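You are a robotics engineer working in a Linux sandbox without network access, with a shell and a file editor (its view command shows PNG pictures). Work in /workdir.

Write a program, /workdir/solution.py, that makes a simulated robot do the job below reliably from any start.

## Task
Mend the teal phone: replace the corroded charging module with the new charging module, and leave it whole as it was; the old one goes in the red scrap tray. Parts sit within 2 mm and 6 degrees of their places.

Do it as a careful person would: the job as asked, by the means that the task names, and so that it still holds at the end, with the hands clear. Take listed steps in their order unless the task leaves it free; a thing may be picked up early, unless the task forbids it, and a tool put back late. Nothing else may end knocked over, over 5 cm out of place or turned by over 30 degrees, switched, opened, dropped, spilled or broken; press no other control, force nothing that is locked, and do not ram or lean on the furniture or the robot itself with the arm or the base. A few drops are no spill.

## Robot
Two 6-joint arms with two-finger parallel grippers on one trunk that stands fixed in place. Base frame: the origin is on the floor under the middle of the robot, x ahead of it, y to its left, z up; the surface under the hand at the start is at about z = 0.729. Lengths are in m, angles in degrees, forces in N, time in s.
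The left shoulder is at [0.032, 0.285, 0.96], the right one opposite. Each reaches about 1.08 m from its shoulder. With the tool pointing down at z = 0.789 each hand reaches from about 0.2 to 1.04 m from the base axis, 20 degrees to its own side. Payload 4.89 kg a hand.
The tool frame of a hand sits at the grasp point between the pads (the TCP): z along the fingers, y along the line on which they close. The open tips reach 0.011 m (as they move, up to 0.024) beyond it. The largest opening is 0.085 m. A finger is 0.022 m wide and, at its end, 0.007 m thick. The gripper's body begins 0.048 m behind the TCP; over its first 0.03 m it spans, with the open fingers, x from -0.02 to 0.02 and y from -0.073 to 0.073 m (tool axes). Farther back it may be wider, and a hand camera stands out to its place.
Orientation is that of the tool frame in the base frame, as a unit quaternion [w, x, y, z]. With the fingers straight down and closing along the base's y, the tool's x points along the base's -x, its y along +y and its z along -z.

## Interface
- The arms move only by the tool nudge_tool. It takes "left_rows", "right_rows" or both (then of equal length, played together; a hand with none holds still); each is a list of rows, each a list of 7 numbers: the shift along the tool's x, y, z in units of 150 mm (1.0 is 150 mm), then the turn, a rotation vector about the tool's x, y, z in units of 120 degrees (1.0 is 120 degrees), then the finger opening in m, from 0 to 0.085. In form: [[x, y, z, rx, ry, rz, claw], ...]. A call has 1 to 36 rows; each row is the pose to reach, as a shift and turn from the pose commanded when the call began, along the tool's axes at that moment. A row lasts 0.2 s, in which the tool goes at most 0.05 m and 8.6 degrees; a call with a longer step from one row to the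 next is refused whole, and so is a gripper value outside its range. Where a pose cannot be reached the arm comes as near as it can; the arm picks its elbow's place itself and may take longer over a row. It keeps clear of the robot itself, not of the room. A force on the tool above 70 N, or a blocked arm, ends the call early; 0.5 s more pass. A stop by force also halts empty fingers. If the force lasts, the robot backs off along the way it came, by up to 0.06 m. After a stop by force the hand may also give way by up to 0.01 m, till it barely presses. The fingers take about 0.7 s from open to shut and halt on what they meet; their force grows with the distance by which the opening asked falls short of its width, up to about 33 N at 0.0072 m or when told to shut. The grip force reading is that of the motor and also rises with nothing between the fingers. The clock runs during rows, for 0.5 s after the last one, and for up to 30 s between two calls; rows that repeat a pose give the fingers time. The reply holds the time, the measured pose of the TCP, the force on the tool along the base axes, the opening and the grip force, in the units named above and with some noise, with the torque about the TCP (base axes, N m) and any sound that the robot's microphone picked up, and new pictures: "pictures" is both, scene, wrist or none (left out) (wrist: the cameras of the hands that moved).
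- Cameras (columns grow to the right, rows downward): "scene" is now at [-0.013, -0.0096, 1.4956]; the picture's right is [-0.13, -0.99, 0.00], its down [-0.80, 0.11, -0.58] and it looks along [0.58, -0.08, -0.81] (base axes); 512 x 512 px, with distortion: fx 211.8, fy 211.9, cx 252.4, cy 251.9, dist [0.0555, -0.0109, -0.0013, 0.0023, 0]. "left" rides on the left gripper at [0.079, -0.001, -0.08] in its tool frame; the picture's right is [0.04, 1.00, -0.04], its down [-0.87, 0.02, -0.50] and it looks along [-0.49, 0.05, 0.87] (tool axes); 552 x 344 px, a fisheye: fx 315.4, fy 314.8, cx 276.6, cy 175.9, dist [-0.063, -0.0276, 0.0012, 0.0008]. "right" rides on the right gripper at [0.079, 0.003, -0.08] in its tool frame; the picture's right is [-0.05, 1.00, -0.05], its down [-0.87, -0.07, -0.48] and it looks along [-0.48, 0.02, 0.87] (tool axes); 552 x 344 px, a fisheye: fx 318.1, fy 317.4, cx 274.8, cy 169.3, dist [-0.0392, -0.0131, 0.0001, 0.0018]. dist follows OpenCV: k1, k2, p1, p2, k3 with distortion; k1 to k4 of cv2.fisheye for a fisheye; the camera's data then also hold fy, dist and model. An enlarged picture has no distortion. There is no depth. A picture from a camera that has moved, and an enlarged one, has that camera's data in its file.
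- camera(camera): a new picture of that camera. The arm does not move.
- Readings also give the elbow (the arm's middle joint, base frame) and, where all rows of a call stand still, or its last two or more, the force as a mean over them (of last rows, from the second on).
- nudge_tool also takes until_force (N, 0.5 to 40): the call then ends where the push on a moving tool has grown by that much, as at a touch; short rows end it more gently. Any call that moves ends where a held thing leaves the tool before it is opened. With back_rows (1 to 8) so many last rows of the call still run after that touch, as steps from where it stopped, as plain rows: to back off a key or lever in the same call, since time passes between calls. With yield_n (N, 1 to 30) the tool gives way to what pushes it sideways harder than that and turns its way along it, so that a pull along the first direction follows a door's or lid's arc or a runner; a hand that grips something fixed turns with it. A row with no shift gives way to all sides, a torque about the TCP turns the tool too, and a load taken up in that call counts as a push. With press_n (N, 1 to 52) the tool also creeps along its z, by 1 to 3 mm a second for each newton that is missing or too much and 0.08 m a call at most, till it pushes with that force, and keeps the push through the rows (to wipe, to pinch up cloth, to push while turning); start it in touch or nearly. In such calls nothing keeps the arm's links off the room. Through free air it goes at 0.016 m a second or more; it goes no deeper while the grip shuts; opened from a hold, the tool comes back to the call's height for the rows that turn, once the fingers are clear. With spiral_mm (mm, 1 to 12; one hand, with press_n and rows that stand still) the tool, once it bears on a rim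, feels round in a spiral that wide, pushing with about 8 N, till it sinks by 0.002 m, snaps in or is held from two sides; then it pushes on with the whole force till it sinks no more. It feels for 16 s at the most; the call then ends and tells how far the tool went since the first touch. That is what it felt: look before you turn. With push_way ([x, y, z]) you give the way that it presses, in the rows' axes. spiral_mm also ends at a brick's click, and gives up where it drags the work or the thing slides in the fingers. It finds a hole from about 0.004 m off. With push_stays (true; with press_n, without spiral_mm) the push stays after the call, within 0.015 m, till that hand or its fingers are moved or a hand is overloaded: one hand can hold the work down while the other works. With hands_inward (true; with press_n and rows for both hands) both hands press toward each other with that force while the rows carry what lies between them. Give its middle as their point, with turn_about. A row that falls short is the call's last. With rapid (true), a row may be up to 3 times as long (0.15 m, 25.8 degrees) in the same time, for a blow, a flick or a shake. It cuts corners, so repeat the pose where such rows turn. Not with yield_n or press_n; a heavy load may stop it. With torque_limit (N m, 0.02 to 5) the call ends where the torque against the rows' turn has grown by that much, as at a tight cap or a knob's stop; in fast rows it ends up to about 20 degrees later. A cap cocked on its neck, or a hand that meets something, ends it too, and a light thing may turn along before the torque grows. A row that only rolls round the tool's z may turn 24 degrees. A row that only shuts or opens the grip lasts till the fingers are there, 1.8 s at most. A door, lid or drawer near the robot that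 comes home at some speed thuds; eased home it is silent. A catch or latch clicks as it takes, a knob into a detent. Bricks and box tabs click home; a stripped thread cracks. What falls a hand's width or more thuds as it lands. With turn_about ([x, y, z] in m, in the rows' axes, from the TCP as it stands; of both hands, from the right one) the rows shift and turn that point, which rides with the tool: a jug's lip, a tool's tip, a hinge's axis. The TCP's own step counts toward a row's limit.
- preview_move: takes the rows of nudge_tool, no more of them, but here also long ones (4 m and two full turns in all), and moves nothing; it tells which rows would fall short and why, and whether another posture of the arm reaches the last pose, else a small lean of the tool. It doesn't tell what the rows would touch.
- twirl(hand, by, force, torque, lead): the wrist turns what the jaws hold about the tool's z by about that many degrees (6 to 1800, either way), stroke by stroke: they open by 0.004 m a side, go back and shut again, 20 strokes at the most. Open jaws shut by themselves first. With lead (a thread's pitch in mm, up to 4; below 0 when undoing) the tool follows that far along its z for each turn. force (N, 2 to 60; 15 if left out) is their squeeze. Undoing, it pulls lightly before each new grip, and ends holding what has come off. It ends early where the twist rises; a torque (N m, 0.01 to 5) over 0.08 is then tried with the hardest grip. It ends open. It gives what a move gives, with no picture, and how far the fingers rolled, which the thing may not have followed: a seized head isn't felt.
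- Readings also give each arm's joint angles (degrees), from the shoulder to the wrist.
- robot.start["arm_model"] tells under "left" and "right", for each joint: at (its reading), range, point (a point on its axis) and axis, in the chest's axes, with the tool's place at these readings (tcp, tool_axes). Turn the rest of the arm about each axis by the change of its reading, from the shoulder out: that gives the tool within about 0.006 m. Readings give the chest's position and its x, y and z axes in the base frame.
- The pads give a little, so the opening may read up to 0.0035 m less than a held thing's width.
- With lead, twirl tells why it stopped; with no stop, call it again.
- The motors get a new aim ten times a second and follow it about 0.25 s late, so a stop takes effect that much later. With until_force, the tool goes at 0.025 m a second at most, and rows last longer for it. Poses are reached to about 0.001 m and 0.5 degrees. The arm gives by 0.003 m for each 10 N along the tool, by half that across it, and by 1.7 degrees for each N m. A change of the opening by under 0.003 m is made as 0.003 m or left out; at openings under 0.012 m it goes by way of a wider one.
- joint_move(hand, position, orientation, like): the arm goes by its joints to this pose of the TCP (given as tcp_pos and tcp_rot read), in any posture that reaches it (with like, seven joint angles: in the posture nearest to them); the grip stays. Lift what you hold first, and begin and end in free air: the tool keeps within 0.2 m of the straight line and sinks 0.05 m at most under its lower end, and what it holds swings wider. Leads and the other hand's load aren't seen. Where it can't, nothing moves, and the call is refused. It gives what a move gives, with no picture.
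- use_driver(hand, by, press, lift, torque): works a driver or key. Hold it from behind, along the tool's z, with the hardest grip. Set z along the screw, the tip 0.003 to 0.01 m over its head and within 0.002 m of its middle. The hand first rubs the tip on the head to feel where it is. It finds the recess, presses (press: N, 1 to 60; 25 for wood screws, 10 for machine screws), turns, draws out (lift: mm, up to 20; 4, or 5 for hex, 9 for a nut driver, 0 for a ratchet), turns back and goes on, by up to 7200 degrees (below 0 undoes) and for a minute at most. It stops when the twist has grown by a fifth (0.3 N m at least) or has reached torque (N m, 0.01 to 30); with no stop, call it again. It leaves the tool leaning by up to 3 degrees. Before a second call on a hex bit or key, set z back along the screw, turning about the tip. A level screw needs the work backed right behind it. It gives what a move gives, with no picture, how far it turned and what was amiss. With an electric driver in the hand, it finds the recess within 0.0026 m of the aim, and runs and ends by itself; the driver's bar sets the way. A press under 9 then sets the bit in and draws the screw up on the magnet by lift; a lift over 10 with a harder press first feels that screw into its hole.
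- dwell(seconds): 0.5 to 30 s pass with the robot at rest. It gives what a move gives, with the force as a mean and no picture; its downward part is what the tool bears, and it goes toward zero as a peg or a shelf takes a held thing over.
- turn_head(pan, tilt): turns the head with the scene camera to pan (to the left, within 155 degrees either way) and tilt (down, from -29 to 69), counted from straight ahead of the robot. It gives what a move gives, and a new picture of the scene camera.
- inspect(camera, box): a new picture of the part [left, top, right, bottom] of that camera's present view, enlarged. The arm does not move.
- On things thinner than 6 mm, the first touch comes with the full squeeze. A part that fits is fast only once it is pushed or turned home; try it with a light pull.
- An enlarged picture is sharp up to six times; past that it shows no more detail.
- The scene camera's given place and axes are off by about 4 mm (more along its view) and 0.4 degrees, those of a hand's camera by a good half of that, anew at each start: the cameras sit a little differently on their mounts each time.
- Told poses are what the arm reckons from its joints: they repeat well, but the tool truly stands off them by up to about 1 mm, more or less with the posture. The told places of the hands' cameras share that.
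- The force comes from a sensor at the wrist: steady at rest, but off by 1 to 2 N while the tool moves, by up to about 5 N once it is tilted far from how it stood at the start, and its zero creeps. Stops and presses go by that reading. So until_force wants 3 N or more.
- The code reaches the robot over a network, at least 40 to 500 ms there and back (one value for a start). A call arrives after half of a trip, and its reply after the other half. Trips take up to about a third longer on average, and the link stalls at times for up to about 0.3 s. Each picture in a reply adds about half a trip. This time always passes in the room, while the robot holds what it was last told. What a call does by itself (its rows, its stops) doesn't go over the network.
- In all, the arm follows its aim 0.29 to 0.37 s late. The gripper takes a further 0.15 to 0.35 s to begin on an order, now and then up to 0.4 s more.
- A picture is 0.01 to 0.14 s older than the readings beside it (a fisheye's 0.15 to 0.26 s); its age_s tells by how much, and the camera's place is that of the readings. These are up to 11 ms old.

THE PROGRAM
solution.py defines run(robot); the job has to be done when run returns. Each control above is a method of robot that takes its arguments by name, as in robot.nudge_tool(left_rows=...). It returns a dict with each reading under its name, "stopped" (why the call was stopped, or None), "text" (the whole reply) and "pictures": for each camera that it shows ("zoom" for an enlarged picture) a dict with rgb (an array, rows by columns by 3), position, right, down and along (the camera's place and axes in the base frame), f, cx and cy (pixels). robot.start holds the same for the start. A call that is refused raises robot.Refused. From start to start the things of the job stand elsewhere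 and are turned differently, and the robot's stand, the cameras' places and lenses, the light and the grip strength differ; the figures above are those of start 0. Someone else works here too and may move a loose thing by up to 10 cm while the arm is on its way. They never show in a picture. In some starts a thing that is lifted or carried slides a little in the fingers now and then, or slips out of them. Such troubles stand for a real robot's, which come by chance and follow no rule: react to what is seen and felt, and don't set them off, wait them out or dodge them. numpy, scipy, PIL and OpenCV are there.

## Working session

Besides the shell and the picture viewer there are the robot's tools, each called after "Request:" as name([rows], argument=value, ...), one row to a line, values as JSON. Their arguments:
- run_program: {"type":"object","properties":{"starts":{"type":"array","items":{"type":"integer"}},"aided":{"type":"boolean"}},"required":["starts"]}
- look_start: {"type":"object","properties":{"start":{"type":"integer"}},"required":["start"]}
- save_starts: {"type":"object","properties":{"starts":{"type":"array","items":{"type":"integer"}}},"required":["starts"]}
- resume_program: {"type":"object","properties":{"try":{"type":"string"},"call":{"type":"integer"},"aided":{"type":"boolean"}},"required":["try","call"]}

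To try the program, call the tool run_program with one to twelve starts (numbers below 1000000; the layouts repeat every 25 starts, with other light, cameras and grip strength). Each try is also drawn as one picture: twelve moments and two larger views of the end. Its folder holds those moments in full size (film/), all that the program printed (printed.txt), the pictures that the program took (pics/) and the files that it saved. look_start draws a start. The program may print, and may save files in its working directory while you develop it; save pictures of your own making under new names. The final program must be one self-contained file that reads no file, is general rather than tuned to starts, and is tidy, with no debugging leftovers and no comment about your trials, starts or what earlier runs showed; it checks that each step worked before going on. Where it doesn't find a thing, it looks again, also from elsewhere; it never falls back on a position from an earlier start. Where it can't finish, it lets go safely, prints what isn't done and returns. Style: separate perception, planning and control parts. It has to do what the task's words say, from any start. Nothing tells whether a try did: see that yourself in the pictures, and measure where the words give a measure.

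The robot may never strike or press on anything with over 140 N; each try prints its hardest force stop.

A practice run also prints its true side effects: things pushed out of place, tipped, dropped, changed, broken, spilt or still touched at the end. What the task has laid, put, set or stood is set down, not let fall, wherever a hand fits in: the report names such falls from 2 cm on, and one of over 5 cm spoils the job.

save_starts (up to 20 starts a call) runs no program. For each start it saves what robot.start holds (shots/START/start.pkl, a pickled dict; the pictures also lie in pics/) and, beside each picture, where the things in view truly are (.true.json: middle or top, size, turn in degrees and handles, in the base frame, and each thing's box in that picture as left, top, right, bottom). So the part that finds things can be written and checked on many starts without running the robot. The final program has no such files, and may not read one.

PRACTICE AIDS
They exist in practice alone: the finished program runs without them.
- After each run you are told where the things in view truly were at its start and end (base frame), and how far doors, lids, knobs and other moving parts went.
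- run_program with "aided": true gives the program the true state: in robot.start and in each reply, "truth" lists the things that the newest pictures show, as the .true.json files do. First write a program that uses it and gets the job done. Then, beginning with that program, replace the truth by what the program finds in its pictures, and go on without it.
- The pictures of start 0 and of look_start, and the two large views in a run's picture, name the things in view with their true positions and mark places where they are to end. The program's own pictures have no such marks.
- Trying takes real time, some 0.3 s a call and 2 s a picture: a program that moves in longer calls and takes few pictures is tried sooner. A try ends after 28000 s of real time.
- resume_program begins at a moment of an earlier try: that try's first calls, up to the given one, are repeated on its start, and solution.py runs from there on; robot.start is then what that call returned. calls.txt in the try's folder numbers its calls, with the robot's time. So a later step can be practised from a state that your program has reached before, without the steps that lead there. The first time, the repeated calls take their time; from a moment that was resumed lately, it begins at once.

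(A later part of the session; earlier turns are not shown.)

```bash
cd /workdir && cat src/5_scout.py
```

```text
# ======================================================================================================
# Looking round: perception for which the head or the hand has to move
# ======================================================================================================

WORK_AREA = np.array([0.62, -0.03, 0.757])      # middle of the hands' reach, at about the holder's height
FOUND = 0.72                                    # score at which a close look counts


class Scout:
    def __init__(self, robot, hand):
        self.robot, self.hand = robot, hand
        self.wrist = Camera(robot, hand.side, robot.start["pictures"][hand.side], hand)
        self.scene = Camera(robot, "scene", robot.start["pictures"]["scene"])
        self.bench = None
        self.vain_hunts = 0                     # each makes the next look come from another side

    def face(self, point):
        x, y, z = point - self.scene.mount[:3, 3]
        reply = self.robot.turn_head(pan=float(np.degrees(np.arctan2(y, x))),
                                     tilt=float(min(np.degrees(np.arctan2(-z, np.hypot(x, y))), 65)))
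        self.scene.mount = told_pose(reply["pictures"]["scene"])

    # ---- the phone

    def find_phone(self):
        shapes = [Shape(CLOSED_PHONE, scale) for scale in (0.96, 1.01)]
        self.hand.withdraw()
        for aside in (0.0, 0.25, -0.25):
            centre = WORK_AREA + (0, aside, 0)
            self.face(centre)
            view = self.scene.look(square(centre, 0.27))
            sighting = best(search(view, shape, centre, 0.22) for shape in shapes)
            if sighting.score > 0.2:
                balance_white(view, sighting.pose)
                return sighting.pose
        raise Setback("the phone is not to be seen")

    def measure_phone(self, phone):
        """Look at the holder's screws from several sides, which also shows how the hand camera truly sits."""
        marks, scale, miss = [], 1.0, np.inf
        self.wrist.correction = np.eye(4)
        for index, station in enumerate(SURVEY_STATIONS):
            self.hand.travel(phone @ station, phone[2, 3] + 0.06, opening=0.012)
            view = self.wrist.look(apply(phone, SCREWS * (1.3, 2.4, 0) * MM))
            if index == 0:
                phone = best(search(view, Shape(CLOSED_PHONE), view.slide(phone[:3, 3], phone[2, 3] + lift), 0.03,
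                                    yaw_of(phone) + np.arange(-8, 9)) for lift in np.arange(-0.024, 0.025, 0.006)).pose
                balance_white(view, phone)
            for screw in SCREWS:
                near = apply(phone, screw * scale * MM)
                pixel = find_screw(view, near, 0.012) if view.shows(near[None])[0] else None
                if pixel is not None:
                    marks.append((view, screw, pixel))
            if len(marks) >= 3:
                phone, scale, self.wrist.correction, miss = survey_holder(marks, phone)
        if len(marks) < 9 or miss > 0.3:
            raise Setback("the holder's screws were not seen clearly")
        return phone, scale

    def touch_off(self, phone, scale):
        """Touch the cover to tie the camera's heights to the fingertips."""
        top = phone @ pose((0, 0, COVER.seat[1] * scale * MM + finger_reach(0.02)))
        self.hand.travel(raised(top, 0.012), top[2, 3] + 0.02, opening=0.02)
        if not self.hand.feel(raised(top, -0.014)):
            raise Setback("the cover was not felt where it was seen")
        error = self.hand.pose[2, 3] - top[2, 3]
        self.hand.move(raised(top, error + 0.012))
        self.wrist.correction = shifted(self.wrist.correction, self.wrist.mount[2, :3] * error)
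        return raised(phone, error)

    def survey(self):
        phone, scale = self.measure_phone(self.find_phone())
        self.bench = Bench(self.touch_off(phone, scale), scale, self.hand.shoulder)
        return self.bench

    # ---- the mat and the tray

    def look_over_bench(self):
        """Find the bare mat and the scrap tray with the head camera, turning the head if need be."""
        bench = self.bench
        self.hand.withdraw()
        for aside in (0.0, -0.25, 0.25):
            centre = at_height(shifted(bench.phone, (-0.1, aside - 0.08, 0)), bench.level(MAT_LEVEL))[:3, 3]
            if aside:
                self.face(centre)
            view = self.scene.look(square(centre, 0.33))
            if not aside:
                bench.mat_points, bench.mat_room = find_free_mat(view, centre, 0.36)
            tray = find_tray(view, np.r_[centre[:2], bench.level(BOARD_LEVEL + TRAY_HEIGHT / 2)], 0.42)
            if tray.score > 0.5:
                bench.tray = tray.pose
                return
        raise Setback("the scrap tray is not to be seen")

    def tray_below(self, near):
        """Look for the tray round a place with the hand camera; returns whether it is there."""
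        centre = np.r_[near[:2, 3], self.bench.level(BOARD_LEVEL + TRAY_HEIGHT / 2)]
        tray = find_tray(self.wrist.look(square(centre, 0.09)), centre, 0.16)
        self.bench.tray = tray.pose if tray.score > 0.3 else None
        return self.bench.tray is not None

    def lies_in_tray(self, part):
        bench, place = self.bench, self.bench.places[part]
        if not bench.at_tray_height(place):
            return False
        self.hand.travel(self.viewpoint(part, place, 0.085), bench.travel_level, MAX_OPENING)
        return self.tray_below(place) and bench.within_tray(place)

    # ---- the parts

    def viewpoint(self, part, place, height, turn=0):
        turn += (0, 45, -45)[self.vain_hunts % 3]
        hover = self.bench.hover(self.bench.hold(part, place), place, height) @ pose(yaw=turn)
        return hover if self.hand.can_turn_to(hover) else hover @ pose(yaw=180)

    def look_closely(self, part, place, margin, turn=0):
        bench = self.bench
        opening = bench.width(bench.hold(part, place)) + 0.016
        self.hand.travel(self.viewpoint(part, place, 0.025, turn), bench.travel_level, opening)
        return self.wrist.look(apply(place, bench.shapes[part].surround(margin)))

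    def confirm(self, part, place, turn=0):
        """The exact pose of a part that lies within a few millimetres of a place, or None."""
        view = self.look_closely(part, place, 0.008, turn)
        sighting = fit([view], self.bench.shapes[part], place, (3, 3, 1, 1.5, 1.5, 4),
                       sunk=self.bench.lies_in_seat(part, place))
        return sighting.pose if sighting.score > FOUND else None

    def seek(self, part, near):
        """The pose of a part that lies in any way within a hand's breadth of a place, or None."""
        bench, shape = self.bench, self.bench.shapes[part]
        if not bench.within_reach(near):
            return None
        near = pose(near[:3, 3], yaw_of(bench.phone))
        self.hand.travel(self.viewpoint(part, near, 0.11) @ pose((-0.04, 0, 0)), bench.travel_level, MAX_OPENING)
        wide = self.wrist.look(square(near[:3, 3], shape.radius / 2 + 0.08))
        rough = recognise(wide, shape, near[:3, 3], 0.08, bench.resting_levels(part))
        if rough.score < 0.3 or not bench.within_reach(rough.pose):
            return None
        close = self.look_closely(part, rough.pose, 0.015)
        place = fit_leaning([wide, close], shape, rough.pose, sunk=bench.lies_in_seat(part, rough.pose)).pose
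        sighting = best(fit([close], shape, place, (2, 2, 1.5, 3, 3, 3), sunk)
                        for sunk in {False, bench.over_phone(place)})
        if sighting.score < FOUND:
            return None
        if part in UNDERSIDES.values() and self.confirm(part, sighting.pose, turn=70) is None:
            return None                     # from one side only, other things pass for a plain underside
        return sighting.pose

    def likely_places(self, part, last):
        """Where to look for a part: where it last was, then wherever the head camera sees its like."""
        if last is not None:
            yield last
        shape, doubtful = self.bench.shapes[part], []
        for y, x in product((-0.11, 0.11, -0.33, 0.33), (0.0, -0.23)):
            self.hand.withdraw()
            centre = np.r_[self.bench.phone[:2, 3] + (x, y), self.bench.level(BOARD_LEVEL) + shape.height]
            sighting = search(self.scene.look(square(centre, 0.125 + shape.radius / 2)), shape, centre, 0.125)
            if sighting.score > 0.45:
                yield sighting.pose
            else:
                doubtful.append(sighting)
        for sighting in sorted(doubtful, key=lambda s: -s.score)[:3]:
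            yield sighting.pose

    def hunt(self, part, last):
        """The side of a lost part that is up, and its pose."""
        for side in (part, UNDERSIDES[part]):
            for near in self.likely_places(side, last):
                if (found := self.seek(side, near)) is not None:
                    return side, found
        self.vain_hunts += 1
        raise Setback(f"the {part.name} is not to be seen")

    def locate(self, part):
        """Find a part and note its place; returns the side of it that is up."""
        bench = self.bench
        side = UNDERSIDES[part] if UNDERSIDES[part] in bench.places else part
        last = bench.places.get(side)
        found = None if last is None else self.confirm(side, last)
        if found is None:
            side, found = self.hunt(part, last)
        if part == STRIP and abs(yaw_of(inv(last) @ found)) > 90:
            found = found @ pose(yaw=180)       # its ends look alike: keep it the way round that it was
        bench.note(side, found if tilt_of(found) > 2 else levelled(found))
        self.vain_hunts = 0
        return side

    def in_fingers(self, part, grip):
        """How a held part sits in the hand's frame, given how it last did, or None."""
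        shape, hand = self.bench.shapes[part], self.hand
        view = self.wrist.look(apply(hand.pose @ grip, shape.surround(0.012)))
        freedom = (np.array([(3, 0.7, 2), (1, 4, 1.5)]) @ np.abs(grip[:3, :3])).ravel()
        sighting = fit([view], shape, hand.pose @ grip, freedom)
        if sighting.score < 0.85:
            tips = pose((0, 0, -finger_reach(hand.width)))
            slides = [tips @ pose((x * MM, 0, 0), pitch=pitch) @ inv(tips)
                      for x in range(-9, 10, 3) for pitch in (0, -8, 8, -18, 18)]
            sighting = best([sighting] + [fit([view], shape, hand.pose @ slide @ grip, freedom) for slide in slides])
        return inv(hand.pose) @ sighting.pose if sighting.score > FOUND - 0.1 else None
```

```bash
cd /workdir && cat src/6_job.py; cat dev/hooks.py; cat build.sh
```

```text
# ======================================================================================================
# The job
# ======================================================================================================

ATTEMPTS = 8
SQUEEZE = 5.0 * MM          # how far the opening asked falls short of a held part's width
HARD_SQUEEZE = 8.0 * MM


class Repair:
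    def __init__(self, robot):
        self.hand, self.helper = Hand(robot, "right"), Hand(robot, "left")
        self.scout = Scout(robot, self.hand)
        self.bench = None
        self.held = self.hold = None        # the part in the fingers, and how it was taken
        self.grip = None                    # its pose in the hand's frame
        self.stubborn = set()               # fitted parts that a gentle grip has not pulled free

    # ---- handling parts

    def grasp(self, part):
        """Close the fingers on the sides of a part."""
        bench, hand, place = self.bench, self.hand, self.bench.places[part]
        hold = bench.hold(part, place)
        width, grasp = bench.width(hold), bench.grasp(hold, place)
        if not hand.can_turn_to(grasp):
            grasp = grasp @ pose(yaw=180)
        bench.misses[part] += 1
        above = grasp @ pose((0, 0, (hold.depth + 3) * MM))
        hand.travel(above, bench.travel_level, width + hold.play * MM, pace=0.015)
        hand.feel(grasp, pace=1.5 * MM)
        if (inv(grasp) @ hand.pose)[2, 3] > 0.55 * hold.depth * MM:
            raise Setback(f"the fingers do not get down beside the {part.name}")
        if not hand.close_on(width, HARD_SQUEEZE if part in self.stubborn else SQUEEZE):
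            raise Setback(f"the fingers did not close on the {part.name}")
        self.held, self.hold, self.grip = part, hold, inv(hand.pose) @ place

    def pull(self):
        """Draw the held part straight up out of its snap fit."""
        part, hand = self.held, self.hand
        stroke = 0.026 if part in self.stubborn else 0.016
        self.stubborn.add(part)
        hand.sounds = ""
        try:
            hand.move(raised(hand.aim, stroke), pace=3 * MM)
        finally:
            if "pop" in hand.sounds:
                self.bench.fitted.remove(part)
                self.stubborn.remove(part)
        if part in self.bench.fitted:
            raise Setback(f"the {part.name} did not come free")

    def pick(self, part):
        self.grasp(part)
        if part in self.bench.fitted:
            self.pull()
        else:
            self.hand.move(raised(self.hand.aim, 0.008), pace=3 * MM, settle=0)
        self.bench.misses[part] = 0

    def check_grip(self):
        """See how the held part now sits between the fingers."""
        if not self.hand.holds(self.bench.width(self.hold)):
            raise Setback(f"the {self.held.name} has left the fingers")
        grip = self.scout.in_fingers(self.held, self.grip)
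        if grip is None:
            raise Setback(f"the {self.held.name} has shifted in the fingers")
        self.grip = grip

    def carry(self, target):
        """Bring the held part over a place, level and just high enough."""
        level = self.bench.carry_level(self.held)
        start, goal = (at_height(levelled(place), level) @ inv(self.grip)
                       for place in (self.hand.aim @ self.grip, target))
        if tilt_of(inv(self.hand.aim) @ start) > 3:
            self.hand.move(at_height(self.hand.aim, start[2, 3]), start, pace=0.012, settle=0)
        self.hand.travel(goal, goal[2, 3], pace=0.022)

    def lower(self, target):
        """Lower the held part till it rests; returns how far above the place that is."""
        hand, goal = self.hand, target @ inv(self.grip)
        hand.move(at_height(goal, hand.aim[2, 3]), pace=0.012, settle=0)
        if not hand.feel(raised(goal, 4 * MM), pace=3.5 * MM) and not hand.feel(raised(goal, -12 * MM)):
            raise Setback(f"the {self.held.name} found no rest")
        return hand.pose[2, 3] - goal[2, 3]

    def release(self):
        bench, part, hand = self.bench, self.held, self.hand
        bench.note(part, bench.seat(part) if part in bench.fitted else hand.pose @ self.grip)
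        self.held = None
        hand.open_to(bench.width(self.hold) + min(self.hold.play, 6) * MM)
        hand.move(at_height(hand.aim, max(bench.travel_level, hand.aim[2, 3] + 0.012)), pace=0.012, settle=0)

    def park(self, checked=True):
        """Lay the held part on the bare mat, as near to the phone's way round as a quarter turn of the wrist allows."""
        yaw = yaw_of(self.grip) - np.clip(yaw_of(self.grip), -90, 90)
        spot = self.bench.parking(self.held, yaw)
        self.carry(spot)
        if checked:
            self.check_grip()
        if self.lower(spot) > 3 * MM and checked:
            self.bench.keep_off(spot)
            raise Setback("something lies on the mat where the part was to go")
        self.release()

    def hand_over(self):
        """Pass the part that is held by its underside to the other hand, which takes it by its face."""
        bench, giver, taker = self.bench, self.hand, self.helper
        hold, grasp, place = bench.takeover(self.held, OFFER @ self.grip, self.hold)
        giver.withdraw()
        taker.swing_toward(grasp, bench.width(hold) + hold.play * MM)
        giver.swing_toward(OFFER)
        giver.move(OFFER)
        taker.move(grasp @ pose((0, 0, 0.02)))
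        if taker.feel(grasp, pace=2 * MM) or not taker.close_on(bench.width(hold), SQUEEZE):
            raise Setback(f"the other hand did not get hold of the {self.held.name}")
        opening = bench.width(self.hold) + hold.play * MM
        self.hand, self.held, self.hold, self.grip = taker, OTHER_SIDE[self.held], hold, inv(taker.pose) @ place
        giver.open_to(opening)

    def turn_over(self, underside):
        """Lay a part that lies on its face on the mat, face up."""
        giver, taker = self.hand, self.helper
        self.pick(underside)
        try:
            self.hand_over()
        finally:
            with suppress(Setback):
                if self.hand is giver:
                    taker.open_to(taker.width + 0.012)
            giver.withdraw()
            with suppress(Setback):
                if self.hand is taker:
                    self.let_go()
            self.hand = giver
            taker.withdraw()

    def find(self, part):
        """Where a part lies, after turning it over if it has fallen on its face."""
        if self.scout.locate(part) != part:
            self.turn_over(UNDERSIDES[part])
            if self.scout.locate(part) != part:
                raise Setback(f"the {part.name} still lies on its face")
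        return self.bench.places[part]

    def let_go(self):
        """After a setback: lay down what is still held, or note where it was lost, and lift the hand clear."""
        hand = self.hand
        hand.point_down()
        if self.held and hand.squeezes:
            try:
                hand.move(hand.pose)
                if self.held not in self.bench.fitted:
                    self.park(checked=False)
            except Setback:
                if self.held and hand.squeezes:
                    hand.feel(at_height(hand.aim, self.bench.level(MAT_LEVEL)), pace=2 * MM)
        if self.held:
            self.release()
        elif not self.bench or hand.aim[2, 3] < self.bench.travel_level - MM:
            hand.set_fingers(hand.width + 6 * MM if hand.squeezes else hand.opening)
            hand.move(raised(hand.pose, 0.02), pace=0.012)

    def feel_top(self, home):
        """How far above its fitted height the fingertips meet a part."""
        self.hand.feel(raised(home, -4 * MM))
        return self.hand.pose[2, 3] - home[2, 3]

    def press_home(self, part):
        """Press a part that lies in its seat till it snaps; returns whether it is felt to have gone down."""
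        bench, hand = self.bench, self.hand
        opening = part.press_opening * bench.unit
        home = bench.seat(part) @ pose((0, 0, finger_reach(opening)), part.press_yaw)
        hand.travel(raised(home, 6 * MM), bench.travel_level, opening)
        hand.sounds = ""
        proud = self.feel_top(home)
        if proud < (PROUD + 1.5) * MM:
            hand.press(most=48)
            proud = self.feel_top(home)
        hand.move(at_height(home, bench.travel_level), settle=0)
        if "snap" in hand.sounds or abs(proud) < 0.5 * MM:
            bench.fitted.add(part)
            bench.places[part] = bench.seat(part)
        return part in bench.fitted and abs(proud) < PROUD * MM

    # ---- the steps

    def survey(self):
        self.helper.withdraw()
        self.bench = self.scout.survey()

    def take_out(self, part):
        self.find(part)
        self.pick(part)
        self.park()

    def scrap(self, part):
        bench, scout = self.bench, self.scout
        side = scout.locate(part)
        if scout.lies_in_tray(side):
            return
        if bench.tray is None:
            scout.look_over_bench()
            side = scout.locate(part)
        self.pick(side)
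        for _ in range(3):
            expected = bench.tray
            self.carry(bench.scrap_place(self.grip))
            if not scout.tray_below(expected):
                raise Setback("the scrap tray is no longer where it stood")
            if apart(bench.tray, expected) < 0.012:
                break
        self.check_grip()
        if self.lower(bench.scrap_place(self.grip)) > 6 * MM:
            bench.tray = None
            raise Setback("the corroded module does not get down into the tray")
        self.release()
        if not scout.lies_in_tray(scout.locate(part)):
            raise Setback("the corroded module is not in the tray")

    def put_in(self, part):
        bench = self.bench
        if not bench.lies_in_seat(part, self.find(part)):
            self.pick(part)
            if self.hold not in part.holds or abs(yaw_of(self.grip)) > 135:
                self.park()
                self.find(part)
                self.pick(part)
            self.carry(bench.seat(part))
            self.check_grip()
            if tilt_of(self.grip) > 6:
                raise Setback(f"the {part.name} has tipped in the fingers")
            if self.lower(raised(bench.seat(part), PROUD * MM)) > 2.5 * MM:
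                raise Setback(f"the {part.name} does not get down into its seat")
            self.release()
            if not bench.lies_in_seat(part, self.find(part)):
                raise Setback(f"the {part.name} does not lie in its seat")
        if not self.press_home(part):
            self.find(part)
            self.pick(part)
            raise Setback(f"the {part.name} did not snap home")

    def steps(self):
        return [("find the phone", self.survey),
                ("find the bare mat and the scrap tray", self.scout.look_over_bench),
                *[(f"take out the {part.name}", self.take_out, part) for part in STACK[::-1]],
                ("put the corroded module in the scrap tray", self.scrap, OLD_MODULE),
                *[(f"fit the {part.name}", self.put_in, part) for part in (NEW_MODULE, *STACK)],
                ("see that the corroded module is still in the tray", self.scrap, OLD_MODULE)]

    def persist(self, step, *arguments):
        """Do a step, starting it afresh after each setback."""
        for attempts_left in reversed(range(ATTEMPTS)):
            try:
                return step(*arguments)
            except Setback as setback:
                if not attempts_left:
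                    raise
                print(f"Trying again: {setback}")
            with suppress(Setback):
                self.let_go()


def run(robot):
    repair = Repair(robot)
    remaining = repair.steps()
    try:
        while remaining:
            repair.persist(*remaining[0][1:])
            remaining.pop(0)
        print("The phone is mended and the corroded module lies in the scrap tray.")
    except Setback as setback:
        print(f"Stopped: {setback}. Not done: {'; '.join(step[0] for step in remaining)}.")
    with suppress(Setback):
        repair.let_go()
        repair.hand.withdraw()


# ---------------- development hooks
import pickle as _pk, time as _tm, traceback as _tb, builtins as _bi
np.set_printoptions(precision=2, suppress=True, linewidth=220)
_S = dict(t=0, call=0, pic=0, truth={}, rep=None, calls=[])
_TN = {"back cover": "teal back cover", "battery": "flat battery", "speaker box": "speaker box", "link strip": "link strip",
       "corroded module": "corroded charging module", "new module": "charging module"}
_TN.update({'overturned ' + k: v for k, v in list(_TN.items())})
def _log(*a):
    with open('log.txt', 'a') as f: _bi.print('%3d %5.1f' % (_S['call'], _S['t']), *a, file=f)
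def print(*a):
    _log('PRINT', *a); _bi.print(*[str(x)[:150] for x in a])
def _ps(T):
    e = Rotation.from_matrix(T[:3, :3]).as_euler('ZYX', degrees=True)
    return '(%.1f %.1f %.1f | %.1f %.1f %.1f)' % (*(T[:3, 3] * 1000), *e)
class _Robot:
    def __init__(s, r):
        s._r = r; s.start = r.start; s.Refused = r.Refused
    def __getattr__(s, n):
        def f(**k):
            if n == 'nudge_tool' and _S.get('drop') and len(k.get('right_rows', ())) > 6: r = _drop(s._r, k['right_rows'])
            else: r = getattr(s._r, n)(**k)
            _S['call'] += 1; _S['t'] = r.get('time', _S['t'])
            for t in r.get('truth', []): _S['truth'][t['name']] = (t, _S['call'])
            if n == 'inspect': _S['pic'] += 1
            c = dict(r); c['pictures'] = {a: {x: (y if x != 'rgb' else y.shape) for x, y in b.items()} for a, b in r.get('pictures', {}).items()}
            _S['calls'].append((n, k, c))
            return r
        return f
_DROPS = 0
def _drop(robot, rows):
    _S['drop'] = 0; rng = _S['rng']; h = _S['rep'].hand; b = _S['rep'].bench
    P = np.array([apply(inv(b.phone) @ h.aim @ h.TOOL_AXES, np.array(r[:3]) * 0.15) for r in rows])
    near = [i for i in range(1, len(rows) - 1) if abs(P[i, 0]) < 0.16 and abs(P[i, 1]) < 0.24] or [2]
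    i = max(int(rng.choice(near)) - 2, 0)
    rows = [list(r[:6]) + [min(r[6] + 0.014, 0.085) if n >= i else r[6]] for n, r in enumerate(rows[:i + 4])]
    r = robot.nudge_tool(right_rows=rows); t = r['text']
    r = robot.nudge_tool(right_rows=[[0] * 6 + [h.opening]] * 3); r['stopped'] = 'TEST DROP: the held thing left the tool'
    _log('  DROP', _S['rep'].held.name, [l for l in t.splitlines() if l.startswith('heard')])
    return r
def _maybe_drop(s, target):
    rng = _S.setdefault('rng', np.random.default_rng(int(s.bench.phone[0, 3] * 1e9) + int(_tm.time())))
    key = (s.held.name, _S.get('step'))
    if key not in _S.setdefault('dropped', set()) and rng.random() < _DROPS: _S['drop'] = 1
    _S['dropped'].add(key)
def _wrap(owner, name, after=None, before=None):
    g = globals(); old = getattr(owner, name) if owner else g[name]
    def new(*a, **k):
        if before: before(*a, **k)
        r = old(*a, **k)
        if after: after(r, *a, **k)
        return r
    setattr(owner, name, new) if owner else g.__setitem__(name, new)
def _rel(T):
    b = _S['rep'].scout.bench
    return _ps(inv(b.phone) @ T) if b else _ps(T)
def _play_after(r, h, poses, **o):
    tip = h.pose @ pose((0, 0, -finger_reach(h.width)))
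    snd = [l for l in _S['calls'][-1][2]['text'].splitlines() if l.startswith(('heard', 'stops so'))]
    _log('    mv' + 'L' * (h.side == 'left'), 'F' if o else ' ', 'tip', _rel(tip), 'err', (h.aim[:3, 3] - h.pose[:3, 3]) * 1000, 'w %.1f/%.1f g %.0f' % (h.width * 1000, h.opening * 1000, _S['calls'][-1][2][h.side + '_grasp_force']), 'f', h.force, *snd, (r or '')[28:70])
_wrap(Hand, '_play', _play_after)
_wrap(Camera, 'look', lambda v, *a: setattr(v, 'id', _S['pic']))
def _name(shape):
    b = _S['rep'].scout.bench
    return next((p for p, s in b.shapes.items() if s is shape), None) if b else None
def _fit_after(r, views, shape, guess, *a, **k):
    p = _name(shape); b = _S['rep'].scout.bench; tr = ''
    if p and _TN[p.name] in _S['truth']:
        t, c = _S['truth'][_TN[p.name]]
        mid = apply(r.pose, [(shape.points[:, 0].max() + shape.points[:, 0].min()) / 2, 0, -shape.height / 2])
        tr = 'vs truth%s %s yaw %.1f tilt %d' % ('' if c == _S['call'] else '(old)', (mid - t['centre']) * 1000, wrap(yaw_of(r.pose) - t['yaw'] - 90), t['tilt'])
    _log('  fit', p.name if p else '', [v.id for v in views], 'score %.2f' % r.score, 'seat', _ps(inv(b.seat(p)) @ r.pose) if p else '', 'chg', _ps(inv(guess) @ r.pose), tr)
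_wrap(None, 'fit', _fit_after)
_wrap(None, 'search', lambda r, v, sh, *a, **k: _log('  search', getattr(_name(sh), 'name', ''), v.id, 'score %.2f' % r.score, _ps(r.pose)))
_wrap(None, 'find_tray', lambda r, v, *a: _log('  tray', v.id, 'score %.2f' % r.score, _ps(r.pose), [_S['truth'].get('red scrap tray', [{}])[0].get(k) for k in ('centre', 'yaw')]))
_wrap(None, 'survey_holder', lambda r, m, g: _log('  survey', len(m), _ps(r[0]), 'scale %.4f' % r[1], 'cam', _ps(r[2]), 'miss %.3f' % r[3]))
_wrap(None, 'balance_white', lambda r, v, p: _log('  balance', v.camera.name, v.camera.balance, 'light %.0f' % v.light))
_wrap(Repair, '__init__', lambda r, s, rb: _S.__setitem__('rep', s))
_wrap(Scout, 'touch_off', lambda r, s, p, sc: _log('  touch_off %.2f' % ((r[2, 3] - p[2, 3]) * 1000), _S['truth'].get('phone body', [None])[0]))
for _n in ('take_out', 'scrap', 'put_in', 'grasp', 'carry', 'lower', 'press_home', 'seek', 'hunt', 'let_go', 'turn_over'):
    _wrap(Repair if hasattr(Repair, _n) else Scout, _n, None, lambda s, *a, _n=_n, **k: _log(('== ' if _n in ('take_out', 'scrap', 'put_in', 'loosen') else ' -') + _n, *[x.name for x in a if isinstance(x, Part)]))
for _n in ('take_out', 'scrap', 'put_in'): _wrap(Repair, _n, None, lambda *a, _n=_n: _S.__setitem__('step', _n))
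_wrap(Repair, 'carry', lambda *a: _S.__setitem__('drop', 0), _maybe_drop)
_wrap(Repair, 'lower', lambda r, *a: _log('  rest %.1f' % (r * 1000)))
_wrap(Repair, 'feel_top', lambda r, *a: _log('  proud %.1f' % (r * 1000)))
_wrap(Scout, 'in_fingers', lambda r, s, p, g: _log('  slide', p.name, _ps(inv(g) @ r) if r is not None else None))
_wrap(None, 'find_screw', lambda r, v, n, h: r is None and _log('  no screw', v.id, n * 1000))
def _leaflet(r, s):
    t = _S['truth'].get('port repair leaflet')
    if t and not _S.get('leaf'): _S['leaf'] = 1; s.scene.look(np.array(t[0]['centre']) + [[0.05, .2, .13], [-.1, -.2, -.13], [-.1, .2, -.13]]); _log('  leaflet', _S['pic'])
_wrap(Scout, 'look_over_bench', _leaflet)
_run = run
def run(robot):
    t0 = _tm.time()
    try:
        _run(_Robot(robot))
    except Exception:
        _log(_tb.format_exc()); _bi.print(_tb.format_exc()[-400:])
    st = dict(robot.start); st['pictures'] = {a: {x: (y if x != 'rgb' else y.shape) for x, y in b.items()} for a, b in st['pictures'].items()}
    _pk.dump((st, _S['calls']), open('calls.pkl', 'wb'))
    _log('real %.0f s cpu %.0f s pics %d' % (_tm.time() - t0, _tm.process_time(), _S['pic']))
#!/bin/bash
# build.sh [dev [drop chance]]
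cd /workdir; cat src/[1-6]_*.py > solution.py; cp solution.py dev/final.py
[ "$1" = dev ] && cat dev/hooks.py >> solution.py
[ -n "$2" ] && printf '\n_DROPS = %s\n' $2 >> solution.py
python3 -c "import solution" 
```

```bash
cd /workdir && ls runs | tail -15; ls runs/025_start50; cat dev/ctx.sh; cat dev/show.py; sed -n 18,50p src/2_perception.py; for s in 50 51 53 56 58 59; do echo == $s; grep -n -E "PRINT|DROP" runs/025_start$s/log.txt | cut -c1-140; done
```

```text
020_start32
021_start0
022_start0
023_start0
024_start0
025_start50
025_start51
025_start52
025_start53
025_start54
025_start55
025_start56
025_start57
025_start58
025_start59
calls.pkl
calls.txt
film
film.png
log.txt
pics
printed.txt
solution.py
#!/bin/bash
# ctx.sh run from to : log lines of these calls
awk -v a=$2 -v b=$3 '$1>=a && $1<=b' /workdir/runs/$1/log.txt | sed 's/ *the force on the tool changed.*/ TOUCH/; s/  */ /g' | cut -c1-${4:-190}
"""show.py run cols scale id[:which]... : overlay guess (green) and current-source fit (magenta) for the fit whose last view is id"""
import sys; sys.path.insert(0,'/workdir/dev')
from replay import *
m=module('/workdir/dev/final.py')
cs=[c for c in cases(sys.argv[1]) if c['kind']=='fit' and c['part']]; cols=int(sys.argv[2]); k=float(sys.argv[3]); ims=[]
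for a in sys.argv[4:]:
    c=[c for c in cs if c['views'][-1]['id']==int(a)]; c=max(c,key=lambda c:c['score'])
    vs=[view(m,d) for d in c['views']]; sh=m.Shape(part(m,c['part']).blocks,c['scale'])
    r=m.fit(vs,sh,*c['args'],**c['kw']); im=draw(m,vs[-1],sh,[c['args'][0],r.pose],k)
    cv2.putText(im,'%s %.2f'%(a,r.score),(5,20),0,0.6,(255,255,0),2); ims.append(im)
h=max(i.shape[0] for i in ims); w=max(i.shape[1] for i in ims); M=np.zeros((h*((len(ims)+cols-1)//cols),w*cols,3),np.uint8)
for n,i in enumerate(ims): M[n//cols*h:n//cols*h+i.shape[0],n%cols*w:n%cols*w+i.shape[1]]=i
Image.fromarray(M).save('/tmp/o.png')
class Camera:
    """Takes enlarged pictures of chosen places. It rides on the given hand, or else stands still."""

    def __init__(self, robot, name, picture, hand=None):
        self.robot, self.name, self.lens, self.hand = robot, name, picture, hand
        self.mount = inv(hand.pose) @ told_pose(picture) if hand else told_pose(picture)
        self.correction = np.eye(4)
        self.balance = np.ones(3)

    def pixels(self, points):
        """Where points lie in the camera's own, distorted picture."""
        local = apply(inv(self.hand.pose @ self.mount if self.hand else self.mount), points)
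        flat = local[:, :2] / np.maximum(local[:, 2:], 1e-3)
        radius = np.linalg.norm(flat, axis=1, keepdims=True) + 1e-9
        k = self.lens.get("dist", (0, 0))
        if self.lens.get("model") == "fisheye":
            angle = np.arctan(radius)
            flat = flat * angle * (1 + k[0] * angle ** 2 + k[1] * angle ** 4) / radius
        else:
            flat = flat * (1 + k[0] * np.minimum(radius, 1.3) ** 2 + k[1] * np.minimum(radius, 1.3) ** 4)
        return flat * self.lens["f"] + (self.lens["cx"], self.lens["cy"])

    def look(self, points):
        size = np.array(self.lens["rgb"].shape[1::-1])
        pixels = self.pixels(points)
        low = np.clip(np.floor(pixels.min(0)), 0, size - 24)
        high = np.clip(np.ceil(pixels.max(0)), low + 24, size)
        reply = self.robot.inspect(camera=self.name, box=[int(v) for v in (*low, *high)])
        return View(reply["pictures"]["zoom"], self)


class View:
    """An enlarged picture, free of distortion, with the camera's place."""
== 50
47: 28  69.1   DROP back cover []
49: 29  74.0 PRINT Trying again: TEST DROP: the held thing left the tool
146: 74 169.2   DROP speaker box []
148: 75 173.6 PRINT Trying again: TEST DROP: the held thing left the tool
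224:104 237.5   DROP link strip []
226:105 243.2 PRINT Trying again: TEST DROP: the held thing left the tool
487:154 369.9 PRINT Trying again: the fingers do not get down beside the overturned link strip
500:162 383.8 PRINT Trying again: the fingers do not get down beside the overturned link strip
513:170 398.1 PRINT Trying again: the fingers do not get down beside the overturned link strip
526:178 412.0 PRINT Trying again: the fingers do not get down beside the overturned link strip
539:186 426.2 PRINT Trying again: the fingers do not get down beside the overturned link strip
552:194 440.1 PRINT Trying again: the fingers do not get down beside the overturned link strip
565:202 454.4 PRINT Stopped: the fingers do not get down beside the overturned link strip. Not done: take out the link strip; put the corrod
== 51
46: 29  65.2   DROP back cover []
48: 30  69.2 PRINT Trying again: TEST DROP: the held thing left the tool
144: 73 156.7   DROP speaker box []
146: 74 161.5 PRINT Trying again: TEST DROP: the held thing left the tool
220:102 219.2   DROP link strip []
222:103 224.6 PRINT Trying again: TEST DROP: the held thing left the tool
273:115 247.6 PRINT Trying again: the fingers do not get down beside the link strip
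345:142 300.9 PRINT Trying again: the fingers did not close on the corroded module
360:152 323.3   DROP corroded module []
362:153 327.7 PRINT Trying again: TEST DROP: the held thing left the tool
421:173 375.2 PRINT Trying again: the fingers did not close on the corroded module
478:191 418.6 PRINT Trying again: the fingers do not get down beside the corroded module
606:264 560.0   DROP link strip []
608:265 566.3 PRINT Trying again: TEST DROP: the held thing left the tool
658:276 588.1 PRINT Trying again: the fingers do not get down beside the link strip
670:284 601.1 PRINT Trying again: the fingers do not get down beside the link strip
682:292 614.0 PRINT Trying again: the fingers do not get down beside the link strip
694:300 627.0 PRINT Trying again: the fingers do not get down beside the link strip
706:308 639.8 PRINT Trying again: the fingers do not get down beside the link strip
718:316 652.5 PRINT Trying again: the fingers do not get down beside the link strip
730:324 665.4 PRINT Stopped: the fingers do not get down beside the link strip. Not done: fit the link strip; fit the speaker box; fit the b
== 53
46: 29  57.0   DROP back cover []
48: 30  60.6 PRINT Trying again: TEST DROP: the held thing left the tool
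123: 59 109.3   DROP battery []
125: 60 113.0 PRINT Trying again: TEST DROP: the held thing left the tool
200: 88 163.0   DROP speaker box []
202: 89 166.4 PRINT Trying again: TEST DROP: the held thing left the tool
277:118 216.9   DROP link strip []
279:119 220.5 PRINT Trying again: TEST DROP: the held thing left the tool
331:131 242.2 PRINT Trying again: the fingers did not close on the link strip
344:140 257.7 PRINT Trying again: the fingers did not close on the link strip
379:164 301.6   DROP corroded module []
381:165 305.6 PRINT Trying again: TEST DROP: the held thing left the tool
433:178 329.8 PRINT Trying again: the fingers do not get down beside the corroded module
448:189 350.3 PRINT Trying again: the fingers did not close on the corroded module
462:199 367.4 PRINT Trying again: the fingers do not get down beside the corroded module
584:266 475.8   DROP link strip []
586:267 481.6 PRINT Trying again: TEST DROP: the held thing left the tool
730:328 579.4   DROP speaker box []
732:329 584.0 PRINT Trying again: TEST DROP: the held thing left the tool
1024:380 688.9 PRINT Trying again: the fingers do not get down beside the overturned speaker box
1400:447 840.4 PRINT Trying again: the fingers do not get down beside the overturned speaker box
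1413:455 856.8 PRINT Trying again: the fingers did not close on the overturned speaker box
1425:462 870.8 PRINT Trying again: the fingers do not get down beside the overturned speaker box
1438:470 886.3 PRINT Trying again: the fingers did not close on the overturned speaker box
1976:558 1084.6 PRINT Trying again: the speaker box is not to be seen
1986:563 1094.4 PRINT Stopped: the fingers do not get down beside the overturned speaker box. Not done: fit the speaker box; fit the battery
== 56
45: 28  54.6   DROP back cover []
47: 29  58.5 PRINT Trying again: TEST DROP: the held thing left the tool
144: 73 134.6   DROP speaker box []
146: 74 138.4 PRINT Trying again: TEST DROP: the held thing left the tool
222:104 188.2   DROP link strip []
224:105 192.2 PRINT Trying again: TEST DROP: the held thing left the tool
299:134 251.3   DROP corroded module []
301:135 258.6 PRINT Trying again: TEST DROP: the held thing left the tool
638:201 369.7 PRINT Trying again: the corroded module is not to be seen
974:265 491.0 PRINT Trying again: the corroded module is not to be seen
1302:327 604.0 PRINT Trying again: the corroded module is not to be seen
1630:389 713.0 PRINT Trying again: the corroded module is not to be seen
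1958:451 823.9 PRINT Trying again: the corroded module is not to be seen
2286:513 939.1 PRINT Trying again: the corroded module is not to be seen
2621:577 1055.1 PRINT Stopped: the corroded module is not to be seen. Not done: put the corroded module in the scrap tray; fit the new modul
== 58
47: 29  58.3   DROP back cover []
49: 30  62.1 PRINT Trying again: TEST DROP: the held thing left the tool
124: 58 113.0   DROP battery []
126: 59 117.3 PRINT Trying again: TEST DROP: the held thing left the tool
222:103 204.5   DROP link strip []
224:104 209.7 PRINT Trying again: TEST DROP: the held thing left the tool
544:164 311.4 PRINT Trying again: the link strip is not to be seen
890:230 457.8 PRINT Trying again: the link strip is not to be seen
1222:292 591.3 PRINT Trying again: the link strip is not to be seen
1540:350 693.4 PRINT Trying again: the link strip is not to be seen
1886:416 852.1 PRINT Trying again: the link strip is not to be seen
2218:478 982.6 PRINT Trying again: the link strip is not to be seen
2536:536 1083.7 PRINT Stopped: the link strip is not to be seen. Not done: take out the link strip; put the corroded module in the scrap tra
== 59
46: 29  62.0   DROP back cover []
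48: 30  66.4 PRINT Trying again: TEST DROP: the held thing left the tool
123: 59 116.7   DROP battery []
125: 60 121.3 PRINT Trying again: TEST DROP: the held thing left the tool
221:104 203.5   DROP link strip []
223:105 207.8 PRINT Trying again: TEST DROP: the held thing left the tool
693:216 435.5 PRINT Trying again: the corroded module is not to be seen
749:231 467.8   DROP new module []
751:232 472.0 PRINT Trying again: TEST DROP: the held thing left the tool
858:266 533.4 PRINT Trying again: the fingers did not close on the new module
870:274 546.3 PRINT Trying again: the fingers do not get down beside the new module
907:301 598.2 PRINT Trying again: stopped in row 13 (right hand): the held thing left the tool; the commanded pose is now the measured one
998:343 669.3   DROP link strip []
1000:344 675.1 PRINT Trying again: TEST DROP: the held thing left the tool
1050:355 694.1 PRINT Trying again: the fingers do not get down beside the link strip
1158:409 791.1   DROP speaker box []
1160:410 795.7 PRINT Trying again: TEST DROP: the held thing left the tool
1289:455 870.9   DROP battery []
1291:456 876.3 PRINT Trying again: TEST DROP: the held thing left the tool
1404:515 982.1   DROP back cover []
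1406:516 987.3 PRINT Trying again: TEST DROP: the held thing left the tool
1832:618 1181.8 PRINT Trying again: the corroded module is not to be seen
1839:622 1189.4 PRINT The phone is mended and the corroded module lies in the scrap tray.
```

```bash
cd /workdir && dev/ctx.sh 025_start50 155 162 200; echo; dev/ctx.sh 025_start51 277 284 200; echo; dev/ctx.sh 025_start53 448 470 200; ls runs/025_start50/pics | tail -3; cat mont.py
```

```text
155 371.6 mv tip (-94.4 -167.0 -21.2 | -12.7 0.3 2.3) err [ 0.27 0.05 -0.13] w 22.0/21.7 g 0 f [-0.3 0. 0.8] 
156 373.3 mv tip (-94.5 -167.2 -0.9 | -12.7 0.3 2.3) err [ 0.1 0.1 -0.3] w 22.0/21.7 g 0 f [-0.6 0. 0. ] 
156 373.3 == take_out link strip
157 374.6 mv tip (-94.2 -167.1 20.9 | -12.7 0.3 2.3) err [-0.2 0.1 -0.2] w 22.0/21.7 g 0 f [-0.5 0.4 0.3] 
158 377.1 mv tip (-154.9 -154.6 21.3 | -12.6 0.3 0.1) err [ 0.15 0.38 -0.1 ] w 30.8/30.7 g 0 f [0.2 0.2 0.4] 
159 377.1 fit overturned link strip [44] score 0.90 seat (-125.0 -160.0 -28.9 | -12.4 0.3 1.7) chg (-1.4 -0.1 0.1 | 0.1 -0.2 -0.6) vs truth(old) [-167.24 -115.12 -45.78] yaw -12.8 tilt 1
159 377.1 -turn_over overturned link strip
159 377.1 -grasp overturned link strip
160 380.5 mv tip (-155.9 -152.9 -16.3 | -12.1 0.3 0.1) err [-0.48 -0.3 -0.25] w 22.0/21.7 g 0 f [-0.3 -0.1 0.7] 
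161 382.1 mv F tip (-155.8 -152.8 -16.5 | -12.1 0.3 0.2) err [-0.39 -0.18 0.01] w 22.0/21.7 g 0 f [-0.2 0. 1.7] ): TOUCH
162 383.8 mv F tip (-155.9 -152.9 -16.6 | -12.2 0.3 0.3) err [-0.29 -0.08 0.01] w 22.0/21.7 g 0 f [-0.2 -0.5 2.1] ): TOUCH
162 383.8 PRINT Trying again: the fingers do not get down beside the overturned link strip
162 383.8 -let_go

277 589.7 mv tip (-25.4 -64.5 -3.7 | 0.2 0.0 -0.2) err [-0. -0.17 0.01] w 21.6/21.4 g 0 f [-0.2 -0.2 1.1] 
278 591.3 mv tip (-25.0 -63.9 16.1 | -0.4 -0.0 -0.7) err [-0.4 -0.8 0.2] w 21.6/21.4 g 0 f [0. 0.1 0.2] 
278 591.3 == put_in link strip
279 592.5 mv tip (-25.7 -63.9 20.0 | -0.4 0.1 -0.7) err [ 0.2 -0.8 0.24] w 21.6/21.4 g 0 f [0. 0.1 0.5] 
280 595.1 mv tip (-86.6 -65.0 20.2 | -0.4 -0.0 -0.7) err [ 0.52 -1.09 0.64] w 30.8/30.4 g 0 f [ 0.3 -0.2 0.7] 
281 595.1 fit link strip [58] score 0.83 seat (-54.9 -65.6 -21.9 | 0.3 -0.2 0.4) chg (-0.0 0.1 -0.0 | 0.1 -0.2 0.4) vs truth [-0.31 0.47 -1. ] yaw 0.4 tilt 0
281 595.1 -grasp link strip
282 598.2 mv tip (-85.8 -64.4 -3.9 | 0.2 -0.0 0.3) err [-0.32 -1.26 -5.87] w 22.0/21.4 g 1 f [-3.6 0.5 14.8] 
283 599.7 mv F tip (-85.7 -64.9 -3.8 | 0.3 -0.0 -0.0) err [-0.1 0.41 -0.04] w 22.0/21.4 g 1 f [0.3 0.2 1.6] ): TOUCH
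284 601.1 mv F tip (-85.8 -64.9 -3.6 | 0.2 0.0 -0.5) err [ 0.01 0.23 -0.02] w 21.6/21.4 g 0 f [ 0.1 -0.2 1.6] ): TOUCH
284 601.1 PRINT Trying again: the fingers do not get down beside the link strip
284 601.1 -let_go

448 841.7 mv tip (-68.3 -4.8 10.4 | -89.4 2.2 -13.5) err [-0.18 -0.06 0.02] w 28.4/28.0 g 0 f [-1.6 0. 1.1] 
449 843.0 mv tip (-68.1 -5.0 30.1 | -89.4 2.2 -13.5) err [-0.2 0.1 0.3] w 28.4/28.0 g 0 f [-0.6 -0.6 -0.2] 
449 843.0 == put_in speaker box
450 848.0 mv tip (-66.2 -5.7 27.6 | 0.8 0.0 -0.3) err [0.02 0.36 0.32] w 66.4/66.0 g 0 f [-0.3 0. -0.6] 
451 848.0 fit overturned speaker box [122] score 0.89 seat (-22.2 -4.8 -2.0 | -178.7 -11.0 -1.7) chg (2.6 0.0 0.8 | 0.4 2.7 0.6) vs truth(old) [ 42.06 -41.93 10.9 ] yaw -160.1 tilt 90
451 848.0 -turn_over overturned speaker box
451 848.0 -grasp overturned speaker box
452 850.2 mv tip (-70.9 -4.7 12.3 | 1.5 10.8 1.7) err [ 0.19 -0.24 0.28] w 57.2/57.0 g 0 f [-0.8 0.1 0. ] 
453 852.5 mv F tip (-72.9 -4.4 2.2 | 1.5 10.8 1.7) err [ 0.2 -0.27 0.22] w 57.2/57.0 g 0 f [-1. -0.3 -0.2] 
454 854.2 mv tip (-73.2 -4.7 1.7 | 1.1 11.2 1.5) err [-0. 0.03 -0.68] w 49.6/49.0 g 2 f [-1.3 -2.5 2.2] 
455 856.8 mv tip (-73.2 -6.4 1.9 | 1.0 10.8 1.5) err [-0.2 1.73 -1.38] w 46.8/45.0 g 3 f [-0.1 -4.6 3.9] 
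455 856.8 PRINT Trying again: the fingers did not close on the overturned speaker box
455 856.8 -let_go
456 859.0 mv tip (-72.9 -6.6 3.0 | 1.0 10.8 1.4) err [-0.3 1.83 -1.38] w 53.2/52.8 g 0 f [-0.7 -0.1 -0.7] 
457 860.3 mv tip (-72.7 -6.6 23.2 | 1.0 10.8 1.4) err [-0.2 0. -0.2] w 53.2/52.8 g 0 f [-0.5 0. -0.7] 
457 860.3 == put_in speaker box
458 865.0 mv tip (-68.5 -5.3 26.2 | -89.0 -0.1 -0.1) err [-0.01 0.04 0.56] w 37.2/37.0 g 0 f [-1. 0.2 -0.9] 
459 865.0 fit overturned speaker box [123] score 0.73 seat (-20.4 -3.5 -1.1 | -179.8 -10.7 -1.1) chg (-1.5 -1.3 1.2 | -1.1 0.3 0.5) vs truth(old) [ 43.58 -40.41 11.78] yaw -161.2 tilt 90
459 865.0 -turn_over overturned speaker box
459 865.0 -grasp overturned speaker box
460 867.6 mv tip (-69.1 -3.6 13.0 | -90.0 1.1 -10.7) err [-0.17 0.02 -0.46] w 28.4/28.0 g 0 f [-0.4 -0.3 -0.3] 
461 869.4 mv F tip (-69.8 -3.6 9.4 | -90.0 1.0 -10.7) err [-0.05 -0.02 0.01] w 28.4/28.0 g 0 f [-1.2 -0.3 0.8] ): TOUCH
462 870.8 mv F tip (-69.7 -3.6 9.4 | -90.0 1.0 -10.7) err [-0.14 -0.02 0.03] w 28.4/28.0 g 0 f [-1.5 -0.2 1.2] ): TOUCH
462 870.8 PRINT Trying again: the fingers do not get down beside the overturned speaker box
462 870.8 -let_go
463 872.1 mv tip (-69.7 -3.6 9.4 | -90.0 1.1 -10.7) err [-0.24 -0.02 0.03] w 28.4/28.0 g 0 f [-1.5 -0.3 1.1] 
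464 873.4 mv tip (-69.7 -3.7 29.2 | -90.0 1.1 -10.7) err [0. 0.1 0.2] w 28.4/28.0 g 0 f [-0.4 -0.5 -1. ] 
464 873.4 == put_in speaker box
465 878.4 mv tip (-67.3 -4.0 29.7 | 0.0 0.1 0.0) err [-0.19 0.18 0.62] w 66.4/66.0 g 0 f [-0.2 0.2 -0.4] 
466 878.4 fit overturned speaker box [124] score 0.90 seat (-23.1 -3.6 0.2 | -179.2 -8.2 -1.2) chg (2.9 0.0 0.8 | 0.6 2.5 -0.0) vs truth(old) [ 41.1 -40.86 13.05] yaw -160.6 tilt 90
466 878.4 -turn_over overturned speaker box
466 878.4 -grasp overturned speaker box
467 880.5 mv tip (-72.3 -3.6 14.9 | 1.1 8.2 1.4) err [ 0.25 0.02 -0.03] w 57.2/57.0 g 0 f [-0.2 0. -0.1] 
468 882.9 mv F tip (-73.2 -3.9 4.8 | 1.1 8.2 1.4) err [-0.35 0.39 -0.18] w 57.2/57.0 g 0 f [-1. 0. -0.1] 
469 884.6 mv tip (-73.5 -3.8 3.3 | 0.6 8.2 1.4) err [-0.35 0.39 -0.18] w 49.2/49.0 g 0 f [-1. -0.1 0. ] 
470 886.3 mv tip (-73.6 -3.9 2.7 | 0.6 8.2 1.2) err [-0.35 0.39 -0.28] w 45.2/45.0 g 0 f [-0.8 -0.3 0. ] 
470 886.3 PRINT Trying again: the fingers did not close on the overturned speaker box
470 886.3 -let_go
233_zoom.png
242_zoom.json
242_zoom.png
import sys, numpy as np
from PIL import Image, ImageDraw
def mont(files, out, cols=2, scale=1.0):
    ims=[Image.open(f).convert('RGB') for f in files]
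    if scale!=1: ims=[i.resize((int(i.width*scale),int(i.height*scale)),Image.LANCZOS) for i in ims]
    w=max(i.width for i in ims); h=max(i.height for i in ims)
    rows=(len(ims)+cols-1)//cols
    M=Image.new('RGB',(w*cols,h*rows))
    for k,(i,f) in enumerate(zip(ims,files)):
        d=ImageDraw.Draw(i); d.text((3,3),'/'.join(f.split('/')[-3:]),fill=(255,255,0),stroke_width=1,stroke_fill=(0,0,0))
        M.paste(i,((k%cols)*w,(k//cols)*h))
    M.save(out)
if __name__=='__main__':
    mont(sys.argv[4:],sys.argv[1],int(sys.argv[2]),float(sys.argv[3]))
```

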